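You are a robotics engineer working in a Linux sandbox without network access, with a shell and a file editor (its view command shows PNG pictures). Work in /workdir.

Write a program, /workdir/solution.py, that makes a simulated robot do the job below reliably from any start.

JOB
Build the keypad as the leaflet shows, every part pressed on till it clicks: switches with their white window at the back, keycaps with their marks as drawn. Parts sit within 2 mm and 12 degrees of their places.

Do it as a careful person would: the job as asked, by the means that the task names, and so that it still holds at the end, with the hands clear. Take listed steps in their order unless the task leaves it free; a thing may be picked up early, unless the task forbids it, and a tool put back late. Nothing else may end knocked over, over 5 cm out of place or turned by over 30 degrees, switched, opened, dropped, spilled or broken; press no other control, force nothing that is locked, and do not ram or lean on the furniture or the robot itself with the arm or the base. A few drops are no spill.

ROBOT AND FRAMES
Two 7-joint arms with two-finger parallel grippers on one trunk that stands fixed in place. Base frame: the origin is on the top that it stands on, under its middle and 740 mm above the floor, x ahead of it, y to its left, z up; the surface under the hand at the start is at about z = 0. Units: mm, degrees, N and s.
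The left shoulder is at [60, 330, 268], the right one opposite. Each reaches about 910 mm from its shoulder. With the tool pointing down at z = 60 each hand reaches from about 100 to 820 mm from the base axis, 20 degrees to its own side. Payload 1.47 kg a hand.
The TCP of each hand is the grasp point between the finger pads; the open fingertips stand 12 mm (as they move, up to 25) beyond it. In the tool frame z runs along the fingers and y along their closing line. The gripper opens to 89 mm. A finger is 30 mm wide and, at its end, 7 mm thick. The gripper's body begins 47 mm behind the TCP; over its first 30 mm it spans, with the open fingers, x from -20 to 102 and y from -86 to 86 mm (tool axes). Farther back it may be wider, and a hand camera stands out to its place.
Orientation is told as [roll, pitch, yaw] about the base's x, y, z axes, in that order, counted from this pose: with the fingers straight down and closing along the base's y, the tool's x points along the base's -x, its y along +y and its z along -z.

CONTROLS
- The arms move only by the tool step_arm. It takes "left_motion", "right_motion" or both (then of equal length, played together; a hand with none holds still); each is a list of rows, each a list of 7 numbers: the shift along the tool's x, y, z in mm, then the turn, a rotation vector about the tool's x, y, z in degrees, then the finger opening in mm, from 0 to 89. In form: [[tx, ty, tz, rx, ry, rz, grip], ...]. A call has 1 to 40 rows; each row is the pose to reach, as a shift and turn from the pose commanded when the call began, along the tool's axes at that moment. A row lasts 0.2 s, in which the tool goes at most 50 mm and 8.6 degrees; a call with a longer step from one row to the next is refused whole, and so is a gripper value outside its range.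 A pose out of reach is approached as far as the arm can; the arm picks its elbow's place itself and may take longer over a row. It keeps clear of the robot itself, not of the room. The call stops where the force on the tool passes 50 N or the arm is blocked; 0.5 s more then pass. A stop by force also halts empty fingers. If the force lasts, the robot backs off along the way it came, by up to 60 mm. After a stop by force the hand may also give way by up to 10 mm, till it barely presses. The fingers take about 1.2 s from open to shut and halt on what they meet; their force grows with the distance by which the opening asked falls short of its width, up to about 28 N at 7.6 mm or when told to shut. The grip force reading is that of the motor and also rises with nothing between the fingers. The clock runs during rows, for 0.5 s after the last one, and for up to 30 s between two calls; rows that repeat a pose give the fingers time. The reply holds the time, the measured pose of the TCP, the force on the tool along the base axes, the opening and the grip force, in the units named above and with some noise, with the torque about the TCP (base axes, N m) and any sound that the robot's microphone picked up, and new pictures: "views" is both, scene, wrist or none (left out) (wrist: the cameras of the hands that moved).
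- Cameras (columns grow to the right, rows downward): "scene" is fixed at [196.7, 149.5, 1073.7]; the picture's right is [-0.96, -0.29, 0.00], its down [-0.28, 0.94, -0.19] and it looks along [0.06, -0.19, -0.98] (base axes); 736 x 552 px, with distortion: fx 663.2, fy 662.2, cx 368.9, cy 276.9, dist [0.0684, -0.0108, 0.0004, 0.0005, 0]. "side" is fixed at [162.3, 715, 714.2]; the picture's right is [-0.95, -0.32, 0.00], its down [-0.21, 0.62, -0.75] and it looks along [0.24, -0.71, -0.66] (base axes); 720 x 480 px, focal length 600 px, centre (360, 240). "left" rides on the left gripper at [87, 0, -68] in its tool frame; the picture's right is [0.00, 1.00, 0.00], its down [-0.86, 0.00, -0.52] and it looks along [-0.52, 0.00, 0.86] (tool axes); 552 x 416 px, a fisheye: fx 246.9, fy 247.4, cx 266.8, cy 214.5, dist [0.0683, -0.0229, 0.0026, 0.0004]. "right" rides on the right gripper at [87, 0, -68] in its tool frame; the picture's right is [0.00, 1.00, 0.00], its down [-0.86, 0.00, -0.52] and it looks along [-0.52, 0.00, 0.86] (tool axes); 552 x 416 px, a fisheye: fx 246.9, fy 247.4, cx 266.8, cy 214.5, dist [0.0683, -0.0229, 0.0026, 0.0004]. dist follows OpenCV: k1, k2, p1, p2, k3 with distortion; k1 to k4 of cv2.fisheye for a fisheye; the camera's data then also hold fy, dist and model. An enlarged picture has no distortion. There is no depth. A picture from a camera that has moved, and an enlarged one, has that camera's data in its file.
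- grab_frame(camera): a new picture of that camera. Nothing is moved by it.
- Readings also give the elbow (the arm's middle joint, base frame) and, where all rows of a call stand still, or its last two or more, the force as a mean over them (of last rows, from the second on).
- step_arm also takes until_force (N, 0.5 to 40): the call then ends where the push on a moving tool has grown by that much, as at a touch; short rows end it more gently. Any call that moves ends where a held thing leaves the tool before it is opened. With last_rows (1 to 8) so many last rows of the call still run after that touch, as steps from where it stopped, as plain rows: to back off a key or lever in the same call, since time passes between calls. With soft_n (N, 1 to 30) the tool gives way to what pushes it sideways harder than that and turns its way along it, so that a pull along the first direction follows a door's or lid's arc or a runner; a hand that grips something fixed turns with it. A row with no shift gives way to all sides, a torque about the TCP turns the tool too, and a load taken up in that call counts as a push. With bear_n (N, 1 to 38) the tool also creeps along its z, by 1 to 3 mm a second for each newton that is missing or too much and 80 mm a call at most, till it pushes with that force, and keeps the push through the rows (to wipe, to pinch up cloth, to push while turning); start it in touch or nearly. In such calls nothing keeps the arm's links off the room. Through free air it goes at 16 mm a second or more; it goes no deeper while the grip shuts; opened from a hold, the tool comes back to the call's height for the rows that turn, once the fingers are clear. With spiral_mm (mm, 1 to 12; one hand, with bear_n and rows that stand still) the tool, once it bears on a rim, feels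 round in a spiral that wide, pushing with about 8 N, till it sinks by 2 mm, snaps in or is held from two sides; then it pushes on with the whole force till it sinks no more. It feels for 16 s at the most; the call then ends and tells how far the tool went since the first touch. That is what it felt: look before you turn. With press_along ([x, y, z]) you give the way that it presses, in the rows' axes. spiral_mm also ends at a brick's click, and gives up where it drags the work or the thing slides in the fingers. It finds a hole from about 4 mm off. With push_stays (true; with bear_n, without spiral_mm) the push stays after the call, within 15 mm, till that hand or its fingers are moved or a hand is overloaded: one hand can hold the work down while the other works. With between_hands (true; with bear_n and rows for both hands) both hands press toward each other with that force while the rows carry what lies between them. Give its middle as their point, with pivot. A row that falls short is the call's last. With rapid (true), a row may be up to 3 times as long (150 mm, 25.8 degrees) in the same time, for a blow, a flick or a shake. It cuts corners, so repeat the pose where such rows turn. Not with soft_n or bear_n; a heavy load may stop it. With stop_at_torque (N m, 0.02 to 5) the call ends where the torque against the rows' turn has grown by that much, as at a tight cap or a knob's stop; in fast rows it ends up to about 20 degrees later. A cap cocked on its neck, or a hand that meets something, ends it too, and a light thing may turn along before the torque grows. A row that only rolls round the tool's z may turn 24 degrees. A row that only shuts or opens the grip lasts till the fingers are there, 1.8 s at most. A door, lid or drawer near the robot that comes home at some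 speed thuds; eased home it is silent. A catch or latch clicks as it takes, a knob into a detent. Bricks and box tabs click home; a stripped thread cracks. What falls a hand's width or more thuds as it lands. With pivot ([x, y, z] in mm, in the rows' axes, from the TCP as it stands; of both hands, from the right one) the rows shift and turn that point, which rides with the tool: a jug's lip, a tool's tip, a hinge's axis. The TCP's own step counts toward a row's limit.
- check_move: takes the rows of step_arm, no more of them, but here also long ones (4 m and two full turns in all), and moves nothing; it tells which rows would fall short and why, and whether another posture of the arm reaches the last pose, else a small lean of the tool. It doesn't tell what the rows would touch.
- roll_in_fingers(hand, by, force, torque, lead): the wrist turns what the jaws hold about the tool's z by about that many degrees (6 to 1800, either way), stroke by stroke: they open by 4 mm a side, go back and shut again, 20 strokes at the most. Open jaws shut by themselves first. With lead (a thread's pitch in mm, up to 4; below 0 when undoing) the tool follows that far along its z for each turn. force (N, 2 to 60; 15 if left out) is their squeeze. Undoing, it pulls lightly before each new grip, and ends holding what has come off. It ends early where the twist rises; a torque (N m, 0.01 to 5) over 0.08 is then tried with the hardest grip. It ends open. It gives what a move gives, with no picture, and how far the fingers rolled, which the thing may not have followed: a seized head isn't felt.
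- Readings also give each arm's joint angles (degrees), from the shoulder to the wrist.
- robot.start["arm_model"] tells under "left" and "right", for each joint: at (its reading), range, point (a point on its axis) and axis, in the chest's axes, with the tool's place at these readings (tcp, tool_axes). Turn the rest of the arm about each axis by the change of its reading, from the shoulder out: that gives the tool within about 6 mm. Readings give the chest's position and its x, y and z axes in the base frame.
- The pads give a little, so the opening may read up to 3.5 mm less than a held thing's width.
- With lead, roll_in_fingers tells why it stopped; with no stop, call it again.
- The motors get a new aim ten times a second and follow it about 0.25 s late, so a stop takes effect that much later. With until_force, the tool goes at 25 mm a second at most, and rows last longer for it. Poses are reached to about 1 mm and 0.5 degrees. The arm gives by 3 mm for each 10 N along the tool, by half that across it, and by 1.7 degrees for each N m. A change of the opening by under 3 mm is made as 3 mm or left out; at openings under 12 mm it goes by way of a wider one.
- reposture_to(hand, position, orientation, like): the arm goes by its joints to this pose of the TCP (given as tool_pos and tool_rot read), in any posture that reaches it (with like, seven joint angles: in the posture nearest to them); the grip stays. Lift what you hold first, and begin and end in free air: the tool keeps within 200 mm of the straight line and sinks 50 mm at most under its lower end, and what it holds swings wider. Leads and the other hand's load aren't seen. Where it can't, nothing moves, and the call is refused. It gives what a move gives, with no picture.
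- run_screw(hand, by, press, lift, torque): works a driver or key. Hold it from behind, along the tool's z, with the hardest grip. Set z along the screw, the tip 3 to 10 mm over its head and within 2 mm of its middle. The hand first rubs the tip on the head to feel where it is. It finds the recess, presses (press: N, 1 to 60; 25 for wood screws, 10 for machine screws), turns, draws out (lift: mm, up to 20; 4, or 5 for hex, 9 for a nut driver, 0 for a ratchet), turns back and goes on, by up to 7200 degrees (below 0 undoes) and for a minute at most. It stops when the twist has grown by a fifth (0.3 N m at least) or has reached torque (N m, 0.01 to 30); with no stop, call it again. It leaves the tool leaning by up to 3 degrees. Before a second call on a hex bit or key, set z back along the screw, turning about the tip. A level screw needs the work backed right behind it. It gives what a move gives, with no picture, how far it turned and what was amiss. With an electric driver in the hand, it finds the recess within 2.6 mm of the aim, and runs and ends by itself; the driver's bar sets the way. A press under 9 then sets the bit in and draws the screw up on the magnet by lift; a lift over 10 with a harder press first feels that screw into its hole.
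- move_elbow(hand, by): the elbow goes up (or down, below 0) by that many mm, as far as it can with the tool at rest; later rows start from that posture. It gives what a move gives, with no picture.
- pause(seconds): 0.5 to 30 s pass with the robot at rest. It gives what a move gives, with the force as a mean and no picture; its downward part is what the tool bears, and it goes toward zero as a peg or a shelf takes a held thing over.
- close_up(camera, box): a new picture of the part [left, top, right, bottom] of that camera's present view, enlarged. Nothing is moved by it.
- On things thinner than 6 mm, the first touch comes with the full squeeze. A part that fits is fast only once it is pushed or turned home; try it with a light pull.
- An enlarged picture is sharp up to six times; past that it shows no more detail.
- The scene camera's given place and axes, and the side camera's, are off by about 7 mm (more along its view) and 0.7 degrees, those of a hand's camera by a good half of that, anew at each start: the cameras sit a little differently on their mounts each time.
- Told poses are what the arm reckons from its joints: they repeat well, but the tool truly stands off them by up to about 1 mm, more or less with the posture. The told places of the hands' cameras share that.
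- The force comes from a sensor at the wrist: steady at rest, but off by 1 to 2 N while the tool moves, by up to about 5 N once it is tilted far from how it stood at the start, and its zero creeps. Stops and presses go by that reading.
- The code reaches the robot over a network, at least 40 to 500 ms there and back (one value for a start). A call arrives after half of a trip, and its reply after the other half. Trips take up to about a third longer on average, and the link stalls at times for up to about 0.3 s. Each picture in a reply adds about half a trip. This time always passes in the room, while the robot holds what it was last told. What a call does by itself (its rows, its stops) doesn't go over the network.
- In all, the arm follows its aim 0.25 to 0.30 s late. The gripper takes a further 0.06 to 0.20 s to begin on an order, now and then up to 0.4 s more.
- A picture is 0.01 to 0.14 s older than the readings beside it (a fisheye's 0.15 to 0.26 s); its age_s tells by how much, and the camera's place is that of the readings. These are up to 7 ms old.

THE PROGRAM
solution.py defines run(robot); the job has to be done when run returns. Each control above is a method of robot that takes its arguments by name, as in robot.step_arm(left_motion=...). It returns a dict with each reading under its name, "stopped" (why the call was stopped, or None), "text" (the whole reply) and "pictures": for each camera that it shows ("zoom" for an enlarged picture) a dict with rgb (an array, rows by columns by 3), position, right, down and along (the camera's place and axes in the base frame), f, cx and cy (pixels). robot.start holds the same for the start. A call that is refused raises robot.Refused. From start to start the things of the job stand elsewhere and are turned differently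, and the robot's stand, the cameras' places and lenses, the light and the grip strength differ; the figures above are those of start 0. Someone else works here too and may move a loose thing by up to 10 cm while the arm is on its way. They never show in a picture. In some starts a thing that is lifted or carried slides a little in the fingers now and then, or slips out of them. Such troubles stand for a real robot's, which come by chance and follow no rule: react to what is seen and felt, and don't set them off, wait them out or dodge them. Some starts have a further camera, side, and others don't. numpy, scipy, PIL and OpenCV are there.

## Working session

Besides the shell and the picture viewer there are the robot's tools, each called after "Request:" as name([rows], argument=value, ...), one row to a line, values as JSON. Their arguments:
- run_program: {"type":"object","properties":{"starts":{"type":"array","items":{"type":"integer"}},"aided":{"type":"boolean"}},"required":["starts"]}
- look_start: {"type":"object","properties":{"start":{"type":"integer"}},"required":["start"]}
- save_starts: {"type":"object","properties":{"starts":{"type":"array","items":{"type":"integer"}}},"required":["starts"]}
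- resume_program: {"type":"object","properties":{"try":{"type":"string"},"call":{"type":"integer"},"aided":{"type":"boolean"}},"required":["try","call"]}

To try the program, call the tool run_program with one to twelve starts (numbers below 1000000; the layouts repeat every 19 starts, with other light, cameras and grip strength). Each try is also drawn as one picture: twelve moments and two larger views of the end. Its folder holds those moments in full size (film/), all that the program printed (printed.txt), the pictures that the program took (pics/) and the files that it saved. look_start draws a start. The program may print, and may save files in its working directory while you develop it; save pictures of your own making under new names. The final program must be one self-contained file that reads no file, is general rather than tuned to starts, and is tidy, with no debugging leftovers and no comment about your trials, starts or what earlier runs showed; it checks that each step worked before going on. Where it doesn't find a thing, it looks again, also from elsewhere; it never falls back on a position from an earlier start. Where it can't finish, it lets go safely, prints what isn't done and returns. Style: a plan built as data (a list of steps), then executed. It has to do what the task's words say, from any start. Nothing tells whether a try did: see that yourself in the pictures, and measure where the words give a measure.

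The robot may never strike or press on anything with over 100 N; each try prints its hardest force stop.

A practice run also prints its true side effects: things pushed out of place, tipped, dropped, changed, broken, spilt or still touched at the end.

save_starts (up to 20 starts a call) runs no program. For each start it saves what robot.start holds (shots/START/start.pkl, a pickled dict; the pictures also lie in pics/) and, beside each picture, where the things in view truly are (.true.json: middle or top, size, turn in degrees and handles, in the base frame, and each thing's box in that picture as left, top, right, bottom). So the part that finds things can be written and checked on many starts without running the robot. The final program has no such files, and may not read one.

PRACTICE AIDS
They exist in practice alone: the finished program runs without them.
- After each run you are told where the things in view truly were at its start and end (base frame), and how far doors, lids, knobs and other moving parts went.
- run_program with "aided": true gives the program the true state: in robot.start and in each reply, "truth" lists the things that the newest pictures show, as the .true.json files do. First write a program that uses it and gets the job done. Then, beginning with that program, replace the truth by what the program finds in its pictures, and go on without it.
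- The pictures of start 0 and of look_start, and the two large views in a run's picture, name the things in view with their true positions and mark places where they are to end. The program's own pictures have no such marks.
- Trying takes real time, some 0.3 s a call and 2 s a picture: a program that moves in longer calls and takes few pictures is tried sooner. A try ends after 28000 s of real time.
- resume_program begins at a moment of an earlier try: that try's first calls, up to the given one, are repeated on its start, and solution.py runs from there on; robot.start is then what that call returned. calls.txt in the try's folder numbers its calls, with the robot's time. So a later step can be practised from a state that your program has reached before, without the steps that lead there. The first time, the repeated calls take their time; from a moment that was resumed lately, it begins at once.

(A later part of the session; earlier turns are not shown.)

```bash
cd /workdir; cat src/s9_build.py
```

```text
from s8_grips import *

# ----------------------------------------------------------------------------------------------
# The plan
# ----------------------------------------------------------------------------------------------


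@dataclass
class Step:
    kind: str
    place: tuple  # of the part's own origin, in the case's frame
    mouth: float  # how far above its place the part rests when it misses its hole
    inside: float  # the height above its place below which it has found its hole
    drag: float = 0.0  # the newtons that it takes to get it there


CAPS = ["red cap", "white cap", "blue cap", "yellow cap", "grey cap", "green cap"]
PLAN = [
    *[Step("switch", (*at, 0.0), 5.3, 3.7) for at in KEY_PLACES],
    Step("display", (-32.0, 44.0, 11.2), 5.5, 2.5, drag=14),
    Step("controller", (40.0, 30.0, 11.0), 5.6, 2.8, drag=14),
    *[Step(cap, (*at, 7.0), 3.4, 2.7, drag=13) for cap, at in zip(CAPS, KEY_PLACES)],
    *[Step("knob", (*at, 2.5), 10.3, 8.9) for at in SHAFT_PLACES],
]

STATIONS = {"left": [(400, 400), (250, 380), (230, 200), (420, 200), (420, 10), (230, 10)],
            "right": [(250, -380), (420, -350), (420, -170), (230, -170)]}
TRUSTED = 0.55  # the merit from which a fit counts as a sighting
ATTEMPTS = 8  # at each step
FEEL = [(0.0, 0.0)] + [tuple(p) for r, n in ((0.55, 6), (1.1, 10), (1.7, 14)) for p in circle(r, 0, n=n)[:, :2]]


def log(*words):  # dev
    print("   ", *[np.round(w, 2) if isinstance(w, (float, np.floating, np.ndarray)) else w for w in words], flush=True)  # dev


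def in_hole(step, seat, T):
    """Whether a part at T has found its hole, the right way round, though it may not be home."""
    miss = twist_between(seat, T)
    turned = tilt_of(inv(seat) @ T) if step.kind == "knob" else min(
        apart(seat, T @ S)[1] for S in [pose(), HALF_TURN][:1 + (step.kind == "blue cap")])
    return np.linalg.norm(miss[:2]) < 1.7 and -3 < miss[2] < step.inside + 0.7 and turned < 10


class Builder:
    """Carries out the plan with both arms."""

    def __init__(self, robot):
        self.bench = Bench()
        self.arms = left, right = [Arm(robot, side, self.bench) for side in STATIONS]
        left.other, right.other = right, left
        self.stand = stand_shape([arm.linkage.shoulder for arm in self.arms])
        self.todo, self.surveys = list(PLAN), 0

    # ---- Looking --------------------------------------------------------------------------------

    def overview(self, arm):
        """Pictures of an arm's half of the bench, from other places each time."""
        views = []
        for station in STATIONS[arm.side]:
            point = np.r_[station, MAT_TOP] + turn(Z, 137 * self.surveys) @ X * (30 if self.surveys else 0)
            eyes = [point + (dx, dy * np.sign(point[1]), 340) for dx, dy in ((0, 0), (60, 0), (0, -60), (60, -110))]
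            place = arm.vantage(point, eyes, arm.tool, tilts=(28,), radius=0)
            views += arm.look_from([place], point, 200, [(self.stand, pose())])
        return views

    def calibrate(self, arm):
        """Finds where an arm's camera sits, from pictures of the case and of the fingers."""
        for turned in 0, 45, 20:
            point, views = self.bench.case[:3, 3], []
            for yaw, tilt in (0, 0), (90, 25), (180, 0), (270, 20):
                found = (arm.vantage(point, [point + 230 * turn(Z, a) @ turn(Y, tilt - 26) @ Z], arm.tool, [a], (tilt,), 5)
                         for a in yaw + turned + np.array([0, 30, -30]))
                views += arm.look_from([next(filter(None, found), None)], point, 100)
            case, misfit = calibrate(arm.lens, arm.look(apply(arm.tool, Z * 10), 66), views, self.bench.case)
            log("calibrated", arm.side, len(views), misfit, case[:3, 3], yaw_of(case), tilt_of(case))  # dev
            if misfit < 0.8:
                self.bench.case, arm.lens.mat_colour = flat_pose(*case[:2, 3], PLATE_TOP, yaw_of(case)), mat_colour(views, case)
                return
            self.bench.find_case([views])
        raise Trouble(f"the {arm.side} camera can't be calibrated")

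    def views_round(self, point, radius, start=0.0, distance=205.0):
        """Pictures of a place from several sides, by the arm that gets round it best, and if need be by both."""
        plans, views = [(arm, arm.vantages_round(point, start, distance)) for arm in self.arms], []
        for arm, places in sorted(plans, key=lambda plan: 0.3 * plan[0].parked - len(plan[1])
                                  + 0.002 * abs(plan[0].linkage.shoulder[1] - point[1])):
            if len(views) < 2:
                views += arm.look_from(places, point, radius, [(CASE, self.bench.case), *self.bench.on_case()])
        return views

    def inspect(self, point):
        """Looks at a place closely and notes what lies there; true if that is a part."""
        for start in 0, 22:
            views = self.views_round(point, 38, start)
            good, kind, T, sureness = recognise(views, point) if len(views) > 1 else (0.0, None, None, 0.0)
            log("inspect", len(views), point, kind, good, sureness, *([] if T is None else [T[:3, 3], tilt_of(T), yaw_of(T)]))  # dev
            if good > TRUSTED:
                part = Part(kind, T, good, sureness)
                if self.bench.is_new(part):
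                    self.bench.loose.append(part)
                return True
            if kind is None:
                break
        return False

    def comb(self, middle):
        """Seeks the missing parts round a point by their shapes, where their colours may not stand out."""
        views, found = self.views_round(middle, 110, 10 * self.surveys, 240), []
        for offset in np.mgrid[-81:82:18, -81:82:18, 0:1].reshape(3, -1).T:
            point = (middle + offset) * (1, 1, 0) + Z * (self.bench.level_at(middle + offset) + 7)
            stages = [Stage(view, point) for view in views]
            for kind in likely_kinds(stages, self.missing()) if len(views) > 1 else []:
                (score, T), = rough_poses(stages, point, kind, 1)
                part = Part(kind, fit_pose(views, SHAPES[kind], T, FINE))
                if self.bench.is_new(part):
                    found.append((merit(views, kind, part.pose), part))
        found.sort(key=lambda fit: -fit[0])
        log("comb", middle, [(round(good, 2), part.kind, part.centre.round()) for good, part in found[:4]])  # dev
        for good, part in found[:4]:
            if good > TRUSTED - 0.1 and part.kind in self.missing() and self.bench.is_new(part):
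                self.inspect(part.centre)

    def missing(self):
        """The kinds of which fewer parts are known than the plan still needs."""
        known = [part.kind for part in self.bench.loose + [arm.held for arm in self.arms if arm.held]]
        needed = [step.kind for step in self.todo]
        return {kind for kind in needed if known.count(kind) < needed.count(kind)}

    def take_stock(self):
        """Finds the case, what stands round it and every loose part."""
        bench = self.bench
        halves = [self.overview(arm) for arm in sorted(self.arms, key=lambda arm: arm.parked)]
        views, self.surveys = sum(halves, []), self.surveys + 1
        if not bench.find_case(halves):
            raise Trouble("the case isn't seen")
        for arm in sorted(self.arms, key=lambda arm: arm.parked):
            if arm.lens.mat_colour is None:
                self.calibrate(arm)
        bench.find_fixtures(views)
        if MAT not in bench.fixtures:
            raise Trouble("the mat isn't seen")
        strays = bench.strays(views, bench.measure_room(views))
        log("room", bench.right, bench.left, bench.far, len(bench.fixtures), [(round(s, 2), *p[:2].round().tolist()) for s, p in strays[:24]])  # dev

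        def near(part, point, reach):
            return np.linalg.norm((part.centre - point)[:2]) < reach * part.shape.radius

        bench.loose = [part for part in bench.loose if any(s > 0.06 and near(part, p, 0.75) for s, p in strays)]
        bench.lumps = []
        for strong in True, False:
            queue = [point for strength, point in strays[:30] if strength > 0.03 and (strength > 0.35) == strong]
            for point in sorted(queue, key=lambda p: -p[1]) if strong else queue:
                if (strong or self.missing()) and not any(near(part, point, 1.0) for part in bench.loose):
                    if not self.inspect(point) and strong:
                        bench.lumps.append(point)
        under_falls = [bench.case[:3, 3], *bench.falls[:-3:-1]] if bench.falls else []
        for k, point in enumerate(under_falls + [T[:3, 3] for T in bench.fixtures.values()]):
            lacking = self.todo[0].kind in self.missing() - {part.kind for part in bench.loose}
            if lacking or (self.missing() and k < len(under_falls)):
                self.comb(point * (1, 1, 0) + Z * bench.level_at(point))

    def measure_case(self, views):
        """Puts the case where these views show it."""
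        bench = self.bench
        for view in views:
            view.blockers += bench.on_case()
        starts = [bench.case @ pose(p=(x, y, 0)) for x, y in itertools.product((0, -2.5, 2.5), repeat=2)]
        T, support = best_fit(views, CASE, starts, WIDE[4:] + (0.2, 0.2), (9, 9, 2, 0.1, 0.1, 3))
        log("case", len(views), twist_between(bench.case, T), T[2, 3], support)  # dev
        if support < 0.5:
            raise Trouble("the case isn't where it was")
        bench.case = T

    def measure_held(self, arm):
        """Finds how the part sits between the fingers; false if the picture doesn't bear that out."""
        part = arm.held
        before = arm.tool @ part.pose
        views = [arm.look(apply(before, part.shape.centre), part.shape.radius + 12)]
        spread, fits = np.r_[0.4 + 0.6 * before[2, :3] ** 2, 1, 1, 1], []
        for way, angle in itertools.product((0, -1.2, 1.2, 2.5, 4, 6), (0, -2.5, 2.5, -6, 6, -13, 13)):
            T = shifted(before, -Z * way) @ pose(turn(part.pose[1, :3], angle))
            T = fit_pose(views, part.shape, T, FINE, T, spread * (1, 1, 1, *[3 if abs(angle) > 3 else 1] * 3))
            moved, turned = apart(T, before)
            fits.append((merit(views, part.kind, T) - 0.012 * min(moved, 3) - 0.01 * min(turned, 5), T))
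        good, T = max(fits, key=lambda fit: fit[0])
        log("held", arm.gap, (inv(arm.tool) @ T - part.pose)[:3, 3], turn_of((inv(arm.tool) @ T @ inv(part.pose))[:3, :3]), good, [round(float(f[0]), 2) for f in fits[:15:7]])  # dev
        T, part.sureness = turned_to_marks(views, part, T)
        part.pose = inv(arm.tool) @ T
        return good > 0.4

    # ---- Handling -------------------------------------------------------------------------------

    def take(self, grasp, giver=None):
        """Looks at a part from two places close by, and shuts the fingers on it."""
        arm, part, hold = grasp.arm, grasp.part, grasp.hold
        blockers = [(hand_shape(giver.gap), giver.tool)] if giver else self.bench.screens()
        arm.set_fingers(grasp.width + 2 * PLAY)
        goal, views = part.pose @ hold, []
        asides = sorted([goal @ pose(p=(0, y, -75)) for y in (-50, 50)], key=lambda T: -T[2, 3]) + [goal @ pose(p=-75 * Z)]
        beside = giver.joints if giver else REST
        first = next((T for T in asides if arm.reaches(T, grasp.joints, beside)), goal @ pose(p=-45 * Z))
        arm.go(first, grasp.joints, alone=not giver)
        views.append(arm.look(part.centre, part.shape.radius + 14, blockers))
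        arm.reach(goal @ pose(p=-38 * Z))
        views.append(arm.look(part.centre, part.shape.radius + 14, blockers))
        good, T = polished(views, part.kind, part.pose)
        distance, angle = apart(T, part.pose)
        log("refit", good, merit(views[1:], part.kind, T), twist_between(part.pose, T))  # dev
        if min(good, merit(views[1:], part.kind, T)) < TRUSTED - 0.1 or distance > 6 or (angle > 12 and part.kind != "knob"):
            arm.dead_ends.append(goal)
            raise Trouble(f"the {part.kind} isn't as it was")
        if part.kind == "knob":
            T = T @ pose(turn(Z, -twist_between(part.pose, T)[5]))
        goal = T @ hold
        T, sureness = turned_to_marks(views, part, T)
        self.bench.failed_grips.append(goal)
        arm.reach(goal @ pose(p=-12 * Z), rest=0)
        arm.move(goal, step=3, until_force=5)
        log("arrived", twist_between(goal, arm.tool), arm.force)  # dev
        if apart(arm.tool, goal)[0] > 2.5:
            arm.move(goal @ pose(p=-30 * Z))
            raise Trouble(f"the fingers met something at the {part.kind}")
        arm.settle(goal)
        open_at = arm.tool
        arm.set_fingers(0.0)
        log("shut", twist_between(goal, open_at), arm.gap, grasp.width, arm.force)  # dev
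        if not (grasp.width - 3 if grasp.firm else 4) < arm.gap < np.ptp(part.shape.corners @ hold[:3, 1]) + 1.5:
            arm.set_fingers(max(arm.gap, grasp.width) + 2 * PLAY)
            arm.move(goal @ pose(p=-30 * Z))
            raise Trouble(f"the fingers didn't shut on the {part.kind} as they should")
        held = shifted(inv(open_at) @ T, -Y * (inv(open_at) @ goal)[1, 3])
        arm.held = Part(part.kind, held, good, sureness)
        self.bench.failed_grips.pop()

    def pick(self, grasp):
        self.bench.loose.remove(grasp.part)
        log("pick", grasp.arm.side, grasp.part.kind, grasp.part.centre, tilt_of(grasp.part.pose), grasp.cost, grasp.width, apply(grasp.hold, Z * 25.3), grasp.hold[:3, 2])  # dev
        self.take(grasp)
        grasp.arm.move(shifted(grasp.arm.aim, Z * 12), step=4, rest=0)
        grasp.arm.reach(above(grasp.arm.aim))

    def let_go(self, arm):
        """Opens the fingers and draws them straight back."""
        arm.held = None
        arm.set_fingers(arm.gap + 2 * PLAY)
        arm.move(arm.aim @ pose(p=-10 * Z), step=5, rest=0)
        arm.move(arm.aim @ pose(p=-35 * Z))

    def set_down(self, arm, place, joints):
        """Lowers the part in hand to that pose until it touches, and leaves it there."""
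        goal = place @ inv(arm.held.pose)
        arm.go(shifted(goal, Z * 20), joints)
        arm.move(shifted(goal, Z * 2.5), step=4, until_force=5)
        for _ in range(8):
            free = arm.force[2]
            arm.move(shifted(arm.aim, -Z * 0.7), rest=2)
            if arm.force[2] > free + 0.5:
                break
        centre = apply(arm.tool @ arm.held.pose, arm.held.shape.centre)
        log("set down", centre, arm.tool[2, 3] - goal[2, 3], arm.force)  # dev
        self.let_go(arm)
        return centre

    def hand_over(self, giver, T, joints, grasp):
        """The giver holds its part out at T; the other hand takes it."""
        log("handover", giver.side, T[:3, 2], grasp.width, apply(grasp.hold, Z * 25.3), grasp.hold[:3, 2])  # dev
        giver.go(T, joints)
        self.measure_held(giver)
        grasp.part.pose, grasp.part.sureness = giver.tool @ giver.held.pose, giver.held.sureness
        self.take(grasp, giver)
        self.let_go(giver)
        giver.park()

    def put_back(self, arm):
        """Lays the part in hand on the mat, upright if it can be and else as the hand finds easiest."""
        part = arm.held
        places = standing_places(self.bench, part.kind, 3)
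        lying = [pose(R @ part.pose[:3, :3], T[:3, 3]) for T in places for R in [T[:3, :3] @ DOWN]]
        for T in lying:
            lowest = np.vstack([apply(T, part.shape.corners), apply(T @ inv(part.pose), finger_points(arm.gap)) - Z])
            T[2, 3] += MAT_TOP - lowest[:, 2].min()
        found = plan_placing(arm, places) or plan_placing(arm, lying)
        if not found:
            raise Trouble(f"there is no place to lay the {part.kind} down")
        return self.set_down(arm, *found)

    def seats(self, step):
        """The poses in which the part may be fitted."""
        turned = symmetries(step.kind)[::3] if step.kind == "knob" else [pose()]
        return [self.bench.case @ pose(p=step.place) @ S for S in turned]

    def pick_one(self, step):
        """Picks up what has fallen on the case, else a part for the step; if that is hemmed in, makes room."""
        bench = self.bench
        parts = sorted((part for part in bench.loose if part.kind == step.kind), key=lambda part: -part.merit)
        parts = parts[:sum(other.kind == step.kind for other in self.todo)]
        fallen = [[part] for part in bench.loose if bench.level_at(part.centre) > PLATE_TOP - 3]
        for group in filter(None, fallen + [parts]):
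            grasp = (plan_pick(bench, self.arms, group, self.seats(step)[::2])
                     or next(filter(None, (plan_clearing(bench, self.arms, part) for part in group)), None))
            if grasp:
                self.pick(grasp)
                if not grasp.firm:
                    self.inspect(self.put_back(grasp.arm))
                return
        raise Trouble(f"no {step.kind} can be gripped" if parts else f"no {step.kind} is seen")

    def fetch(self, step):
        """Gets a part into a hand in such a way that it can be fitted: gives the arm, the seat and the posture."""
        for _ in range(8):
            arm = next((arm for arm in self.arms if arm.held), None)
            if arm is None:
                self.pick_one(step)
                continue
            sound = self.measure_held(arm) and arm.held.kind == step.kind
            plumb = sound and -arm.held.pose[2, 2] > math.cos(math.radians(20))
            found = plan_placing(arm, self.seats(step)) if plumb else None
            if found:
                return arm, *found
            upright = plan_placing(arm, standing_places(self.bench, step.kind, 3)) if sound else None
            meeting = plan_handover(self.bench, arm, self.seats(step)[::2]) if sound and not upright else None
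            if meeting:
                self.hand_over(arm, *meeting)
            else:
                self.inspect(self.put_back(arm))
        raise Trouble(f"the {step.kind} can't be got into the right grip")

    # ---- Fitting --------------------------------------------------------------------------------

    def press(self, arm, down, most, depth):
        """Pushes along down, giving way sideways, until a click, so many newtons or so many mm. True for a click."""
        clicks, free, start = arm.clicks, arm.force, arm.tool[:3, 3]
        for _ in range(30):
            force = arm.force - free
            push, sunk = -force @ down, (arm.tool[:3, 3] - start) @ down
            log("press", sunk, push, force + push * down)  # dev
            if arm.clicks > clicks or push > most or sunk > depth or not arm.move(
                    shifted(arm.aim, down + 0.12 * (force + push * down)), rest=2):
                break
        log("pressed", arm.clicks > clicks, (arm.tool[:3, 3] - start) @ down, arm.force - free)  # dev
        arm.move(pose(arm.aim[:3, :3], arm.tool[:3, 3]))
        return arm.clicks > clicks

    def insert(self, step, arm, seat, joints):
        """Brings the part in hand over its seat, feels for the hole and pushes it in. True for a click."""
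        in_case, clicks = inv(self.bench.case) @ seat, arm.clicks

        def tool_at(offset, height):
            seat = self.bench.case @ in_case
            aside = arm.tool[:3, :2] @ offset
            return shifted(seat @ pose(p=Z * height) @ inv(arm.held.pose), aside)

        def height():
            return (inv(self.bench.case @ in_case) @ arm.tool @ arm.held.pose)[2, 3]

        def view_of_case(point, radius):
            return arm.look(point, radius, [(arm.held.shape, arm.tool @ arm.held.pose)])

        def sink_to(T):
            if not arm.move(T, step=5, until_force=5):
                raise Trouble(f"something is in the {step.kind}'s way")

        arm.go(above(tool_at(FEEL[0], 0), 10), joints)
        high = view_of_case(self.bench.case[:3, 3], 100)
        self.measure_case([high])
        arm.reach(tool_at(FEEL[0], 35), rest=0)
        for k, offset in enumerate(FEEL[::3] if step.drag else FEEL):
            if k % (1 if step.drag else 7) == 0:
                (arm.reach if k else sink_to)(tool_at(FEEL[0], step.mouth + 7))
                if not self.measure_held(arm):
                    raise Trouble(f"the {step.kind} has shifted in the fingers")
                self.measure_case([high] * (k == 0) + [view_of_case(seat[:3, 3], 60)])
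            (arm.move if k else sink_to)(tool_at(offset, step.mouth + 1.2))
            arm.settle(tool_at(offset, step.mouth + 1.2), 0.2)
            free, lead, down = arm.force, arm.aim[:3, 3] - arm.tool[:3, 3], -self.bench.case[:3, 2]
            off = twist_between(tool_at(FEEL[0], step.mouth + 1.2), arm.tool)[:2]  # dev
            if step.drag:
                arm.bear(down, step.drag, 8, soft_n=1)
                if arm.clicks == clicks and height() < step.mouth - 1.2:
                    arm.bear(down, step.drag + 3, 9)
            else:
                arm.move(shifted(tool_at(offset, step.mouth - 2.3), lead), step=0.8, rest=2)
            log("peck", np.array(offset), off, twist_between(tool_at(FEEL[0], height()), arm.tool), height(), (arm.force - free) @ arm.tool[:3, :3], arm.clicks - clicks)  # dev
            if arm.clicks > clicks or (not step.drag and height() < step.inside and arm.force[2] - free[2] < 3):
                break
            if step.drag and height() < step.inside and self.measure_held(arm) and height() < step.inside + 0.7:
                break
            arm.move(shifted(arm.aim, Z * 3.5), rest=0)
        else:
            raise Trouble(f"the {step.kind} doesn't go in")
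        if not step.drag and arm.clicks == clicks:
            if height() > 3:
                arm.move(shifted(arm.aim, down * (height() - 2)), step=1, rest=2, until_force=5)
            self.press(arm, down, 17, height() + 2)
        log("height", height(), twist_between(tool_at(FEEL[0], height()), arm.tool)[:2], arm.clicks - clicks)  # dev
        self.let_go(arm)
        return arm.clicks > clicks

    def proud(self, step, part):
        """How far a part stands above its place."""
        return (inv(self.bench.case) @ part.pose)[2, 3] - step.place[2]

    def push_home(self, step, part, most):
        """Presses on a part in its seat with the shut fingers' tips. Gives the arm, and whether it clicked."""
        seat = self.bench.case @ pose(p=step.place)
        top = max(solid.corners[:, 2].max() for solid in part.shape.solids if np.abs(solid.corners[:, 0]).min() < 8)
        goals = [seat @ pose(turn(Z, yaw) @ DOWN, push_line(step.kind) + Z * (top + fingertip(0))) for yaw in (90, 270)]
        choices = [(cost + arm.parked, joints, arm, T) for arm in self.arms for T in goals for cost, joints in [effort(arm, T, 0)]]
        _, joints, arm, goal = min(choices, key=lambda choice: choice[0])
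        if joints is None:
            raise Trouble(f"no hand reaches the {step.kind}")
        proud = max(0.0, self.proud(step, part))
        arm.set_fingers(0.0)
        arm.go(goal @ pose(p=-Z * (proud + 10)), joints)
        arm.move(goal @ pose(p=-Z * (proud + 1.5)), step=3, rest=2)
        clicked = self.press(arm, goal[:3, 2], most, proud + 4.5)
        arm.reach(goal @ pose(p=-45 * Z))
        return arm, clicked

    def look_at_seat(self, step, arm, clicked):
        """The part as it sits in its seat, or None."""
        seat, shape = self.bench.case @ pose(p=step.place), SHAPES[step.kind]
        arm.opening = 60.0
        arm.reach(arm.aim)
        views = [arm.look(apply(seat, shape.centre), shape.radius + 25, [(CASE, self.bench.case), *self.bench.on_case()])]
        self.measure_case([arm.look(seat[:3, 3], 70, [(shape, seat)])])
        seat = self.bench.case @ pose(p=step.place)
        T, _ = best_fit(views, shape, [seat @ pose(p=Z * z) for z in (0, 2, 4)], FINE, (0.3, 0.3, 4, 3, 3, 3))
        good = merit(views, step.kind, T)
        log("seated", twist_between(seat, T), good)  # dev
        seen = good > TRUSTED + (-0.1 if clicked else 0.05)
        return Part(step.kind, T) if seen and in_hole(step, seat, T) else None

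    def fit(self, step):
        """One attempt at a step."""
        seat = self.bench.case @ pose(p=step.place)
        part = next((part for part in self.bench.loose if part.kind == step.kind and in_hole(step, seat, part.pose)), None)
        clicked = False
        if part:
            self.bench.loose.remove(part)
        else:
            arm, *target = self.fetch(step)
            clicked = self.insert(step, arm, *target)
            part = self.look_at_seat(step, arm, clicked)
        for _ in range(2):
            if part and (not clicked or self.proud(step, part) > 1.1):
                arm, heard = self.push_home(step, part, 15 if clicked else 32)
                clicked = clicked or heard
                part = self.look_at_seat(step, arm, clicked)
        if not part or self.proud(step, part) > (2.5 if clicked else 1.5):
            raise Trouble(f"the {step.kind} isn't home")
        self.bench.fitted.append(Part(step.kind, pose(p=step.place)))

    def build(self):
        """Works through the plan; after any trouble it takes stock anew before it tries again."""
        failures, unsure = 0, True
        while self.todo and failures < ATTEMPTS:
            try:
                if unsure:
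                    self.take_stock()
                log("==== step", self.todo[0].kind, self.todo[0].place)  # dev
                self.fit(self.todo[0])
                self.todo.pop(0)
                failures, unsure = 0, False
            except Trouble as trouble:
                print(f"Trouble: {trouble}.")
                failures, unsure = failures + 1, True

    def finish(self):
        """Lays down what is still held, and takes the hands away."""
        for arm in sorted(self.arms, key=lambda arm: not arm.held):
            try:
                if arm.held:
                    self.put_back(arm)
                arm.park()
            except Trouble as trouble:
                print(f"Trouble: {trouble}.")


def run(robot):
    builder = Builder(robot)
    builder.build()
    builder.finish()
    for step in builder.todo:
        print(f"Not done: the {step.kind} at {step.place[0]:.0f}, {step.place[1]:.0f} mm from the case's middle.")
    if not builder.todo:
        print("The keypad is built.")
```

```bash
cd /workdir; cat src/s5_find.py
```

```text
from s3_models import *
from s4_view import *

# ----------------------------------------------------------------------------------------------
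# Finding large flat things
# ----------------------------------------------------------------------------------------------


class Chart:
    """A grid over the bench; its rows run along x and its columns along y."""

    def __init__(self, x, y, cell):
        self.corner, self.cell = np.array([x[0], y[0]], float), cell
        self.xy = np.stack(np.meshgrid(np.arange(*x, cell), np.arange(*y, cell), indexing="ij"), -1)

    def picture(self, view, z):
        """The view laid flat on the level z, and where it shows that level."""
        points = np.dstack([self.xy, np.full(self.xy.shape[:2], z)])
        pixels = view.pixels(points)
        showing = view.inside(pixels, 2)
        few = points[::4, ::4]
        hidden = ~view.clear(few.reshape(-1, 3)).reshape(few.shape[:2])
        hidden = ndimage.binary_dilation(hidden, np.ones((3, 3)), 2).repeat(4, 0).repeat(4, 1)
        scale = view.f / abs(view.camera[2, 3] - z)
        image = sample(view.smoothed(0.4 * self.cell * scale)[0], pixels)
        return image, showing & ~hidden[:showing.shape[0], :showing.shape[1]]


def edge_field(image, floor, keen=0.06):
    """Each pixel's edge strength from 0 to 1, times the cosine and sine of twice its gradient's direction."""
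    across, down = cv2.Sobel(image, cv2.CV_32F, 1, 0) / 8, cv2.Sobel(image, cv2.CV_32F, 0, 1) / 8
    power = (across ** 2 + down ** 2).mean(2)
    field = np.dstack([(across ** 2 - down ** 2).mean(2), 2 * (across * down).mean(2)])
    return field / (power + (keen * (image.mean(2) + floor)) ** 2)[..., None]


def search_level(views, shape, z, chart, yaws=range(0, 360, 4)):
    """The level pose at height z in which the shape's top outlines best lie on the views' edges."""
    total, count = 0.0, 0.3
    for view in views:
        image, showing = chart.picture(view, z)
        showing = ndimage.binary_erosion(showing, iterations=2)[..., None]
        total, count = total + edge_field(image, view.floor) * showing, count + showing
    field = cv2.GaussianBlur(np.float32(total / count), (0, 0), 0.8)
    index = shape.edges_seen_from(Z * 1e4)
    index = index[np.abs(shape.points[index, 2]) < 10]
    half = math.ceil(np.linalg.norm(shape.points[index, :2], axis=1).max() / chart.cell) + 1
    field, best = np.pad(field, ((half, half), (half, half), (0, 0))), (-np.inf, None)
    for yaw in yaws:
        points, along = shape.points[index] @ turn(Z, yaw).T, shape.along[index] @ turn(Z, yaw).T
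        twice = 2 * np.arctan2(along[:, 1], -along[:, 0])
        stencil = np.zeros((2 * half + 1, 2 * half + 1, 2), np.float32)
        np.add.at(stencil, tuple(np.rint(points[:, :2] / chart.cell + half).astype(int).T),
                  np.c_[np.cos(twice), np.sin(twice)] * shape.length[index, None])
        scores = cv2.matchTemplate(field, stencil, cv2.TM_CCORR)
        if scores.max() > best[0]:
            best = scores.max(), flat_pose(*chart.xy.reshape(-1, 2)[scores.argmax()], z, yaw)
    return best[1]


WIDE = (4.0, 3.0, 2.5, 2.0, 1.5, 1.0, 0.8, 0.6, 0.5, 0.4, 0.3)  # reaches for fitting from a rough pose


def chart_round(T, half, cell):
    return Chart(*[(v - half, v + half) for v in T[:2, 3]], cell)


def best_fit(views, shape, starts, reaches, spread):
    """The best supported of the fits from several starting poses, and its support."""
    fits = [fit_pose(views, shape, T, reaches, T, spread) for T in starts]
    supports = [edge_support(views, shape, T, 0.4) for T in fits]
    return fits[int(np.argmax(supports))], max(supports)


def calibrate(lens, finger_view, views, case):
    """Puts the lens where the open fingers and all these views of the case agree.

    Gives the case's pose and the misfit left, in mm."""
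    tool, (hand, _) = finger_view.tool, finger_view.blockers[0]
    starts = [tool @ pose(p=p) for p in itertools.product((-6, 0, 6), repeat=3)]
    T, _ = best_fit([finger_view], hand, starts, WIDE[:7], (9, 9, 9, 0.1, 0.1, 0.1))
    T, support = best_fit([finger_view], hand, [T], WIDE[5:], (9, 9, 9, 0.2, 0.2, 0.5))
    if support < 0.5:
        return case, math.inf
    tips = np.array([(12, y, 8) for y in (-48, 48)])
    tips_seen = apply(inv(finger_view.camera) @ T, tips)
    lens.mount[:3, 3] += (tips - apply(lens.mount, tips_seen)).mean(0)
    marks, seen = np.vstack([rect(140, 120, 0), rect(40, 40, 60)]), []
    for view in views:
        T = search_level([view], CASE, PLATE_TOP, chart_round(case, 125, 1.5), yaw_of(case) + np.arange(-6, 7, 2))
        T = fit_pose([view], CASE, T, WIDE[2:7], T, (9, 9, 1, 0.05, 0.05, 3))
        T = fit_pose([view], CASE, T, WIDE[6:])
        if edge_support([view], CASE, T, 0.5) > 0.6:
            seen.append((view.tool, apply(inv(view.camera) @ T, marks)))
    if len(seen) < 3:
        return case, math.inf

    def misfits(twists):
        mount, wanted = twisted(lens.mount, twists[:6]), apply(twisted(case, twists[6:]), marks)
        return np.r_[np.ravel([apply(tool @ mount, points) - wanted for tool, points in seen]),
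                     8 * (apply(mount, tips_seen) - tips).ravel()]

    result = optimize.least_squares(misfits, np.zeros(12), loss="soft_l1", f_scale=0.5)
    lens.mount = twisted(lens.mount, result.x[:6])
    return twisted(case, result.x[6:]), float(np.sqrt(np.mean(result.fun ** 2)))


def mat_colour(views, case):
    """The colour of the mat round the case, as a camera shows it."""
    ring, seen = apply(case, rect(185, 165, MAT_TOP - PLATE_TOP, 70, steps=12)), []
    for view in views:
        pixels = view.pixels(ring)
        seen += list(sample(view.smoothed(2)[0], pixels[None])[0][view.inside(pixels, 3) & view.clear(ring)] + 1)
    seen = np.array(seen)
    return np.median(seen / seen[:, 1:2], 0) * np.median(seen[:, 1])


# ----------------------------------------------------------------------------------------------
# Recognising a small part, however it lies
# ----------------------------------------------------------------------------------------------

CELL, SLACK, STAGE = 1.25, 8, 30  # mm to a pixel of the search; pixels searched and kept each way
FINE = (1.2, 0.9, 0.7, 0.5, 0.3, 0.2)  # reaches for fitting a part
KEY_COLOUR = {"switch": "black", "controller": "purple", "display": "blue", "knob": "gold",
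              **{kind: kind.split()[0] for kind in SHAPES if kind.endswith("cap")}}


def sphere(count):
    """Directions spread evenly, the first straight up."""
    z, angle = np.linspace(1, -1, count), np.arange(count) * math.pi * (3 - math.sqrt(5))
    return np.c_[np.sqrt(1 - z ** 2) * np.cos(angle), np.sqrt(1 - z ** 2) * np.sin(angle), z]


SIDES = sphere(160)
ATTITUDES = (turns(Z, np.arange(0, 360, 15.0))[:, None]
             @ np.swapaxes(frames(sphere(240), X + 0.01 * Y), 1, 2)[:, [1, 2, 0]]).reshape(-1, 3, 3)


def spread_over(index, weights, count):
    """So many of the indices, each as often as its weight says."""
    total = np.cumsum(weights)
    return index[np.searchsorted(total, (np.arange(count) + 0.5) / count * total[-1])]


@functools.lru_cache(maxsize=None)
def aspects(kind):
    """For each of SIDES: edge points and their directions, surface spots and their colours, and the area seen."""
    shape, rows = SHAPES[kind], []
    for side in SIDES:
        edges = shape.edges_seen_from(side * 1e4)
        edges = spread_over(edges, shape.length[edges], 48)
        spots, facing = shape.spots_seen_from(side * 1e4, 3)
        spots = spread_over(spots, facing, 40)
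        rows.append((shape.points[edges] - shape.centre, shape.along[edges], shape.spots[0][spots] - shape.centre,
                     [HUES.index(colour) for colour in shape.spots[2][spots]], facing.sum()))
    return [np.array(column) for column in zip(*rows)]


class Stage:
    """What a view shows round a point, seen squarely: maps of 8 edge directions and of all colours."""

    def __init__(self, view, point):
        self.axes = frames(view.camera[:3, 3] - point, view.camera[:3, 0])
        grid = np.moveaxis(np.mgrid[-2 * STAGE:2 * STAGE + 1, -2 * STAGE:2 * STAGE + 1], 0, -1) * CELL / 2
        pixels = view.pixels(point + grid @ self.axes[:, 1:].T)
        image = sample(view.smoothed(0.3 * np.linalg.norm(pixels[1, 0] - pixels[0, 0]) / CELL * 2)[0], pixels)
        field, twice = edge_field(image, view.floor, 0.035), np.arange(8) * math.pi / 4
        edges = np.maximum(field @ np.float32([np.cos(twice), np.sin(twice)]), 0) ** 2
        edges = cv2.GaussianBlur(cv2.dilate(edges, np.ones((3, 3))), (0, 0), 1.2)
        self.colours = likeness(image / view.light)
        self.near = np.linalg.norm(grid, axis=-1) < 18
        maps = np.dstack([edges, cv2.blur(self.colours, (3, 3))]) * view.inside(pixels)[..., None]
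        self.maps = np.moveaxis(np.uint8(255 * maps[::2, ::2]), -1, 0)

    def area_of(self, colour):
        return (self.colours[self.near, HUES.index(colour)] > 0.6).sum() * (CELL / 2) ** 2

    def scores(self, kind, attitudes):
        """For each attitude, how well the part fits at each shift across the view."""
        edges, along, spots, colours, area = aspects(kind)
        own = np.swapaxes(attitudes, 1, 2) @ self.axes
        side, flat = (own[:, :, 0] @ SIDES.T).argmax(1), own[:, :, 1:]
        tangent = along[side] @ flat
        direction = np.rint(np.arctan2(tangent[..., 1], -tangent[..., 0]) * -8 / math.pi).astype(int) % 8
        windows = np.lib.stride_tricks.sliding_window_view(self.maps, (2 * SLACK + 1,) * 2, (1, 2))
        means = []
        for points, layers in (edges[side], -direction % 8), (spots[side], 8 + colours[side]):
            at = np.clip(np.rint(points @ flat / CELL).astype(int) + STAGE - SLACK, 0, 2 * (STAGE - SLACK))
            total = np.zeros((len(attitudes), 2 * SLACK + 1, 2 * SLACK + 1), np.uint16)
            for k in range(points.shape[1]):
                total += windows[layers[:, k], at[:, k, 0], at[:, k, 1]]
            means.append(total / np.float32(255 * points.shape[1]))
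        return means[0] + (means[1] - 0.3) * np.float32(area[side] / area.max())[:, None, None] ** 0.5


def likely_kinds(stages, kinds):
    """Those of the kinds whose main colour shows."""
    return [kind for kind in kinds if np.mean([stage.area_of(KEY_COLOUR[kind]) for stage in stages]) > 45]


def rough_poses(stages, point, kind, count):
    """The best few poses of a part near that point, with their scores."""
    scores = [stage.scores(kind, ATTITUDES) for stage in stages]
    good = np.argsort(-sum(s.max((1, 2)) for s in scores))[:500]
    shifts = np.mgrid[-7:8, -7:8, -7:8].reshape(3, -1).T * 1.4
    total = 0.0
    for stage, score in zip(stages, scores):
        at = np.rint(shifts @ stage.axes[:, 1:] / CELL).astype(int) + SLACK
        total = total + np.pad(score[good], ((0, 0), (1, 1), (1, 1)))[(slice(None), *np.clip(at + 1, 0, 2 * SLACK + 2).T)]
    found, shape = [], SHAPES[kind]
    for k in np.argsort(-total.max(1)):
        R = ATTITUDES[good[k]]
        T = pose(R, point + shifts[total[k].argmax()] - R @ shape.centre)
        if all(min(apart(T @ S, other)[1] for S in symmetries(kind)) > 22 for _, other in found):
            found.append((total[k].max() / len(stages), T))
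            if len(found) == count:
                break
    return found


def symmetries(kind):
    """Turns that leave a part's body as it is, though not its marks."""
    step = {"knob": 15, "controller": 180, "display": 180}.get(kind, 90)
    return [pose(turn(Z, angle)) for angle in range(0, 360, step)]


def colour_support(views, shape, T):
    """How much of the shape's visible surface has the colour that it should have."""
    found = expected = 0.0
    for view in views:
        index, facing = shape.spots_seen_from(apply(inv(T), view.camera[:3, 3]))
        points = apply(T, shape.spots[0][index])
        facing = facing * view.inside(view.pixels(points)) * view.clear(points)
        like = likeness(sample(view.smoothed(1.5)[0], view.pixels(points)[None])[0] / view.light)
        found += facing @ like[np.arange(len(index)), [HUES.index(colour) for colour in shape.spots[2][index]]]
        expected += facing.sum()
    return found / (expected + 5)


def merit(views, kind, T):
    return 0.7 * edge_support(views, SHAPES[kind], T) + 0.3 * colour_support(views, SHAPES[kind], T)


def polished(views, kind, T, rounds=2):
    """The best fit near that pose, also trying from a little way off, with its merit."""
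    shape = SHAPES[kind]
    middle = pose(p=shape.centre)
    best = max(((merit(views, kind, T), T) for T in (T, fit_pose(views, shape, T, FINE))), key=lambda fit: fit[0])
    for _ in range(rounds):
        before, T = best
        for nudge in np.vstack([np.diag([2, 2, 2, 9, 9, 6]), -np.diag([2, 2, 2, 9, 9, 6])]):
            tried = fit_pose(views, shape, twisted(T @ middle, nudge) @ inv(middle), FINE)
            if apart(tried, best[1])[0] + apart(tried, best[1])[1] / 5 > 0.4:
                best = max(best, (merit(views, kind, tried), tried), key=lambda fit: fit[0])
        if best[0] < before + 0.01:
            break
    return best


def right_way_round(views, kind, T):
    """Of the poses that the body allows, the one in which the marks fit best, and by how much."""
    others = [pose(turn(X, 180), 2 * SHAPES[kind].centre)] if kind == "knob" else symmetries(kind)[1:]
    choices = [fit_pose(views, SHAPES[kind], T @ S, FINE[3:]) for S in [pose(), *others]]
    merits = np.array([merit(views, kind, T) + 0.02 * T[2, 2] for T in choices])
    return choices[merits.argmax()], np.diff(np.sort(merits))[-1]


def turned_to_marks(views, part, T):
    """T, turned if these views show the part's marks more surely than it was known; and the sureness then."""
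    other, sureness = right_way_round(views, part.kind, T)
    if sureness < max(part.sureness, 0.015) or part.kind == "knob":
        return T, part.sureness
    return min((T @ S for S in symmetries(part.kind)), key=lambda choice: apart(choice, other)[1]), sureness


def reconciled(views, shape, T):
    """The views, each shifted by the little that the arm's reckoning is off, so that all show the shape at T."""
    views = [copy.copy(view) for view in views]
    for view in views:
        alone = fit_pose([view], shape, T, FINE, T, (1, 1, 1, 0.05, 0.05, 0.05))
        view.tool = shifted(view.tool, T[:3, 3] - alone[:3, 3])
    return views


def recognise(views, point, kinds=tuple(SHAPES)):
    """Which part lies at about that point, and how: its merit, kind and pose, and how sure its marks make that."""
    best = 0.0, None, None, 0.0
    for _ in range(2):
        stages = [Stage(view, point) for view in views]
        rough = [(score, kind, T) for kind in likely_kinds(stages, kinds) for score, T in rough_poses(stages, point, kind, 6)]
        rough = sorted(rough, key=lambda fit: -fit[0])[:9]
        fits = [(kind, fit_pose(views, SHAPES[kind], T, (1.5, 1.2, 0.9, 0.7, 0.5, 0.3))) for _, kind, T in rough]
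        fits = [(kind, right_way_round(views, kind, T)[0])
                for kind, T in sorted(fits, key=lambda fit: -merit(views, *fit))[:3]]
        if not fits:
            break
        kind, T = max(fits, key=lambda fit: merit(views, *fit))
        T = polished(views, kind, T)[1]
        agreeing = reconciled(views, SHAPES[kind], T)
        T, sureness = right_way_round(agreeing, kind, polished(agreeing, kind, T, 1)[1])
        best = max(best, (merit(agreeing, kind, T), kind, T, sureness), key=lambda fit: fit[0])
        point, before = apply(T, SHAPES[kind].centre), point
        if np.abs(point - before).max() < 7:
            break
    return best
```

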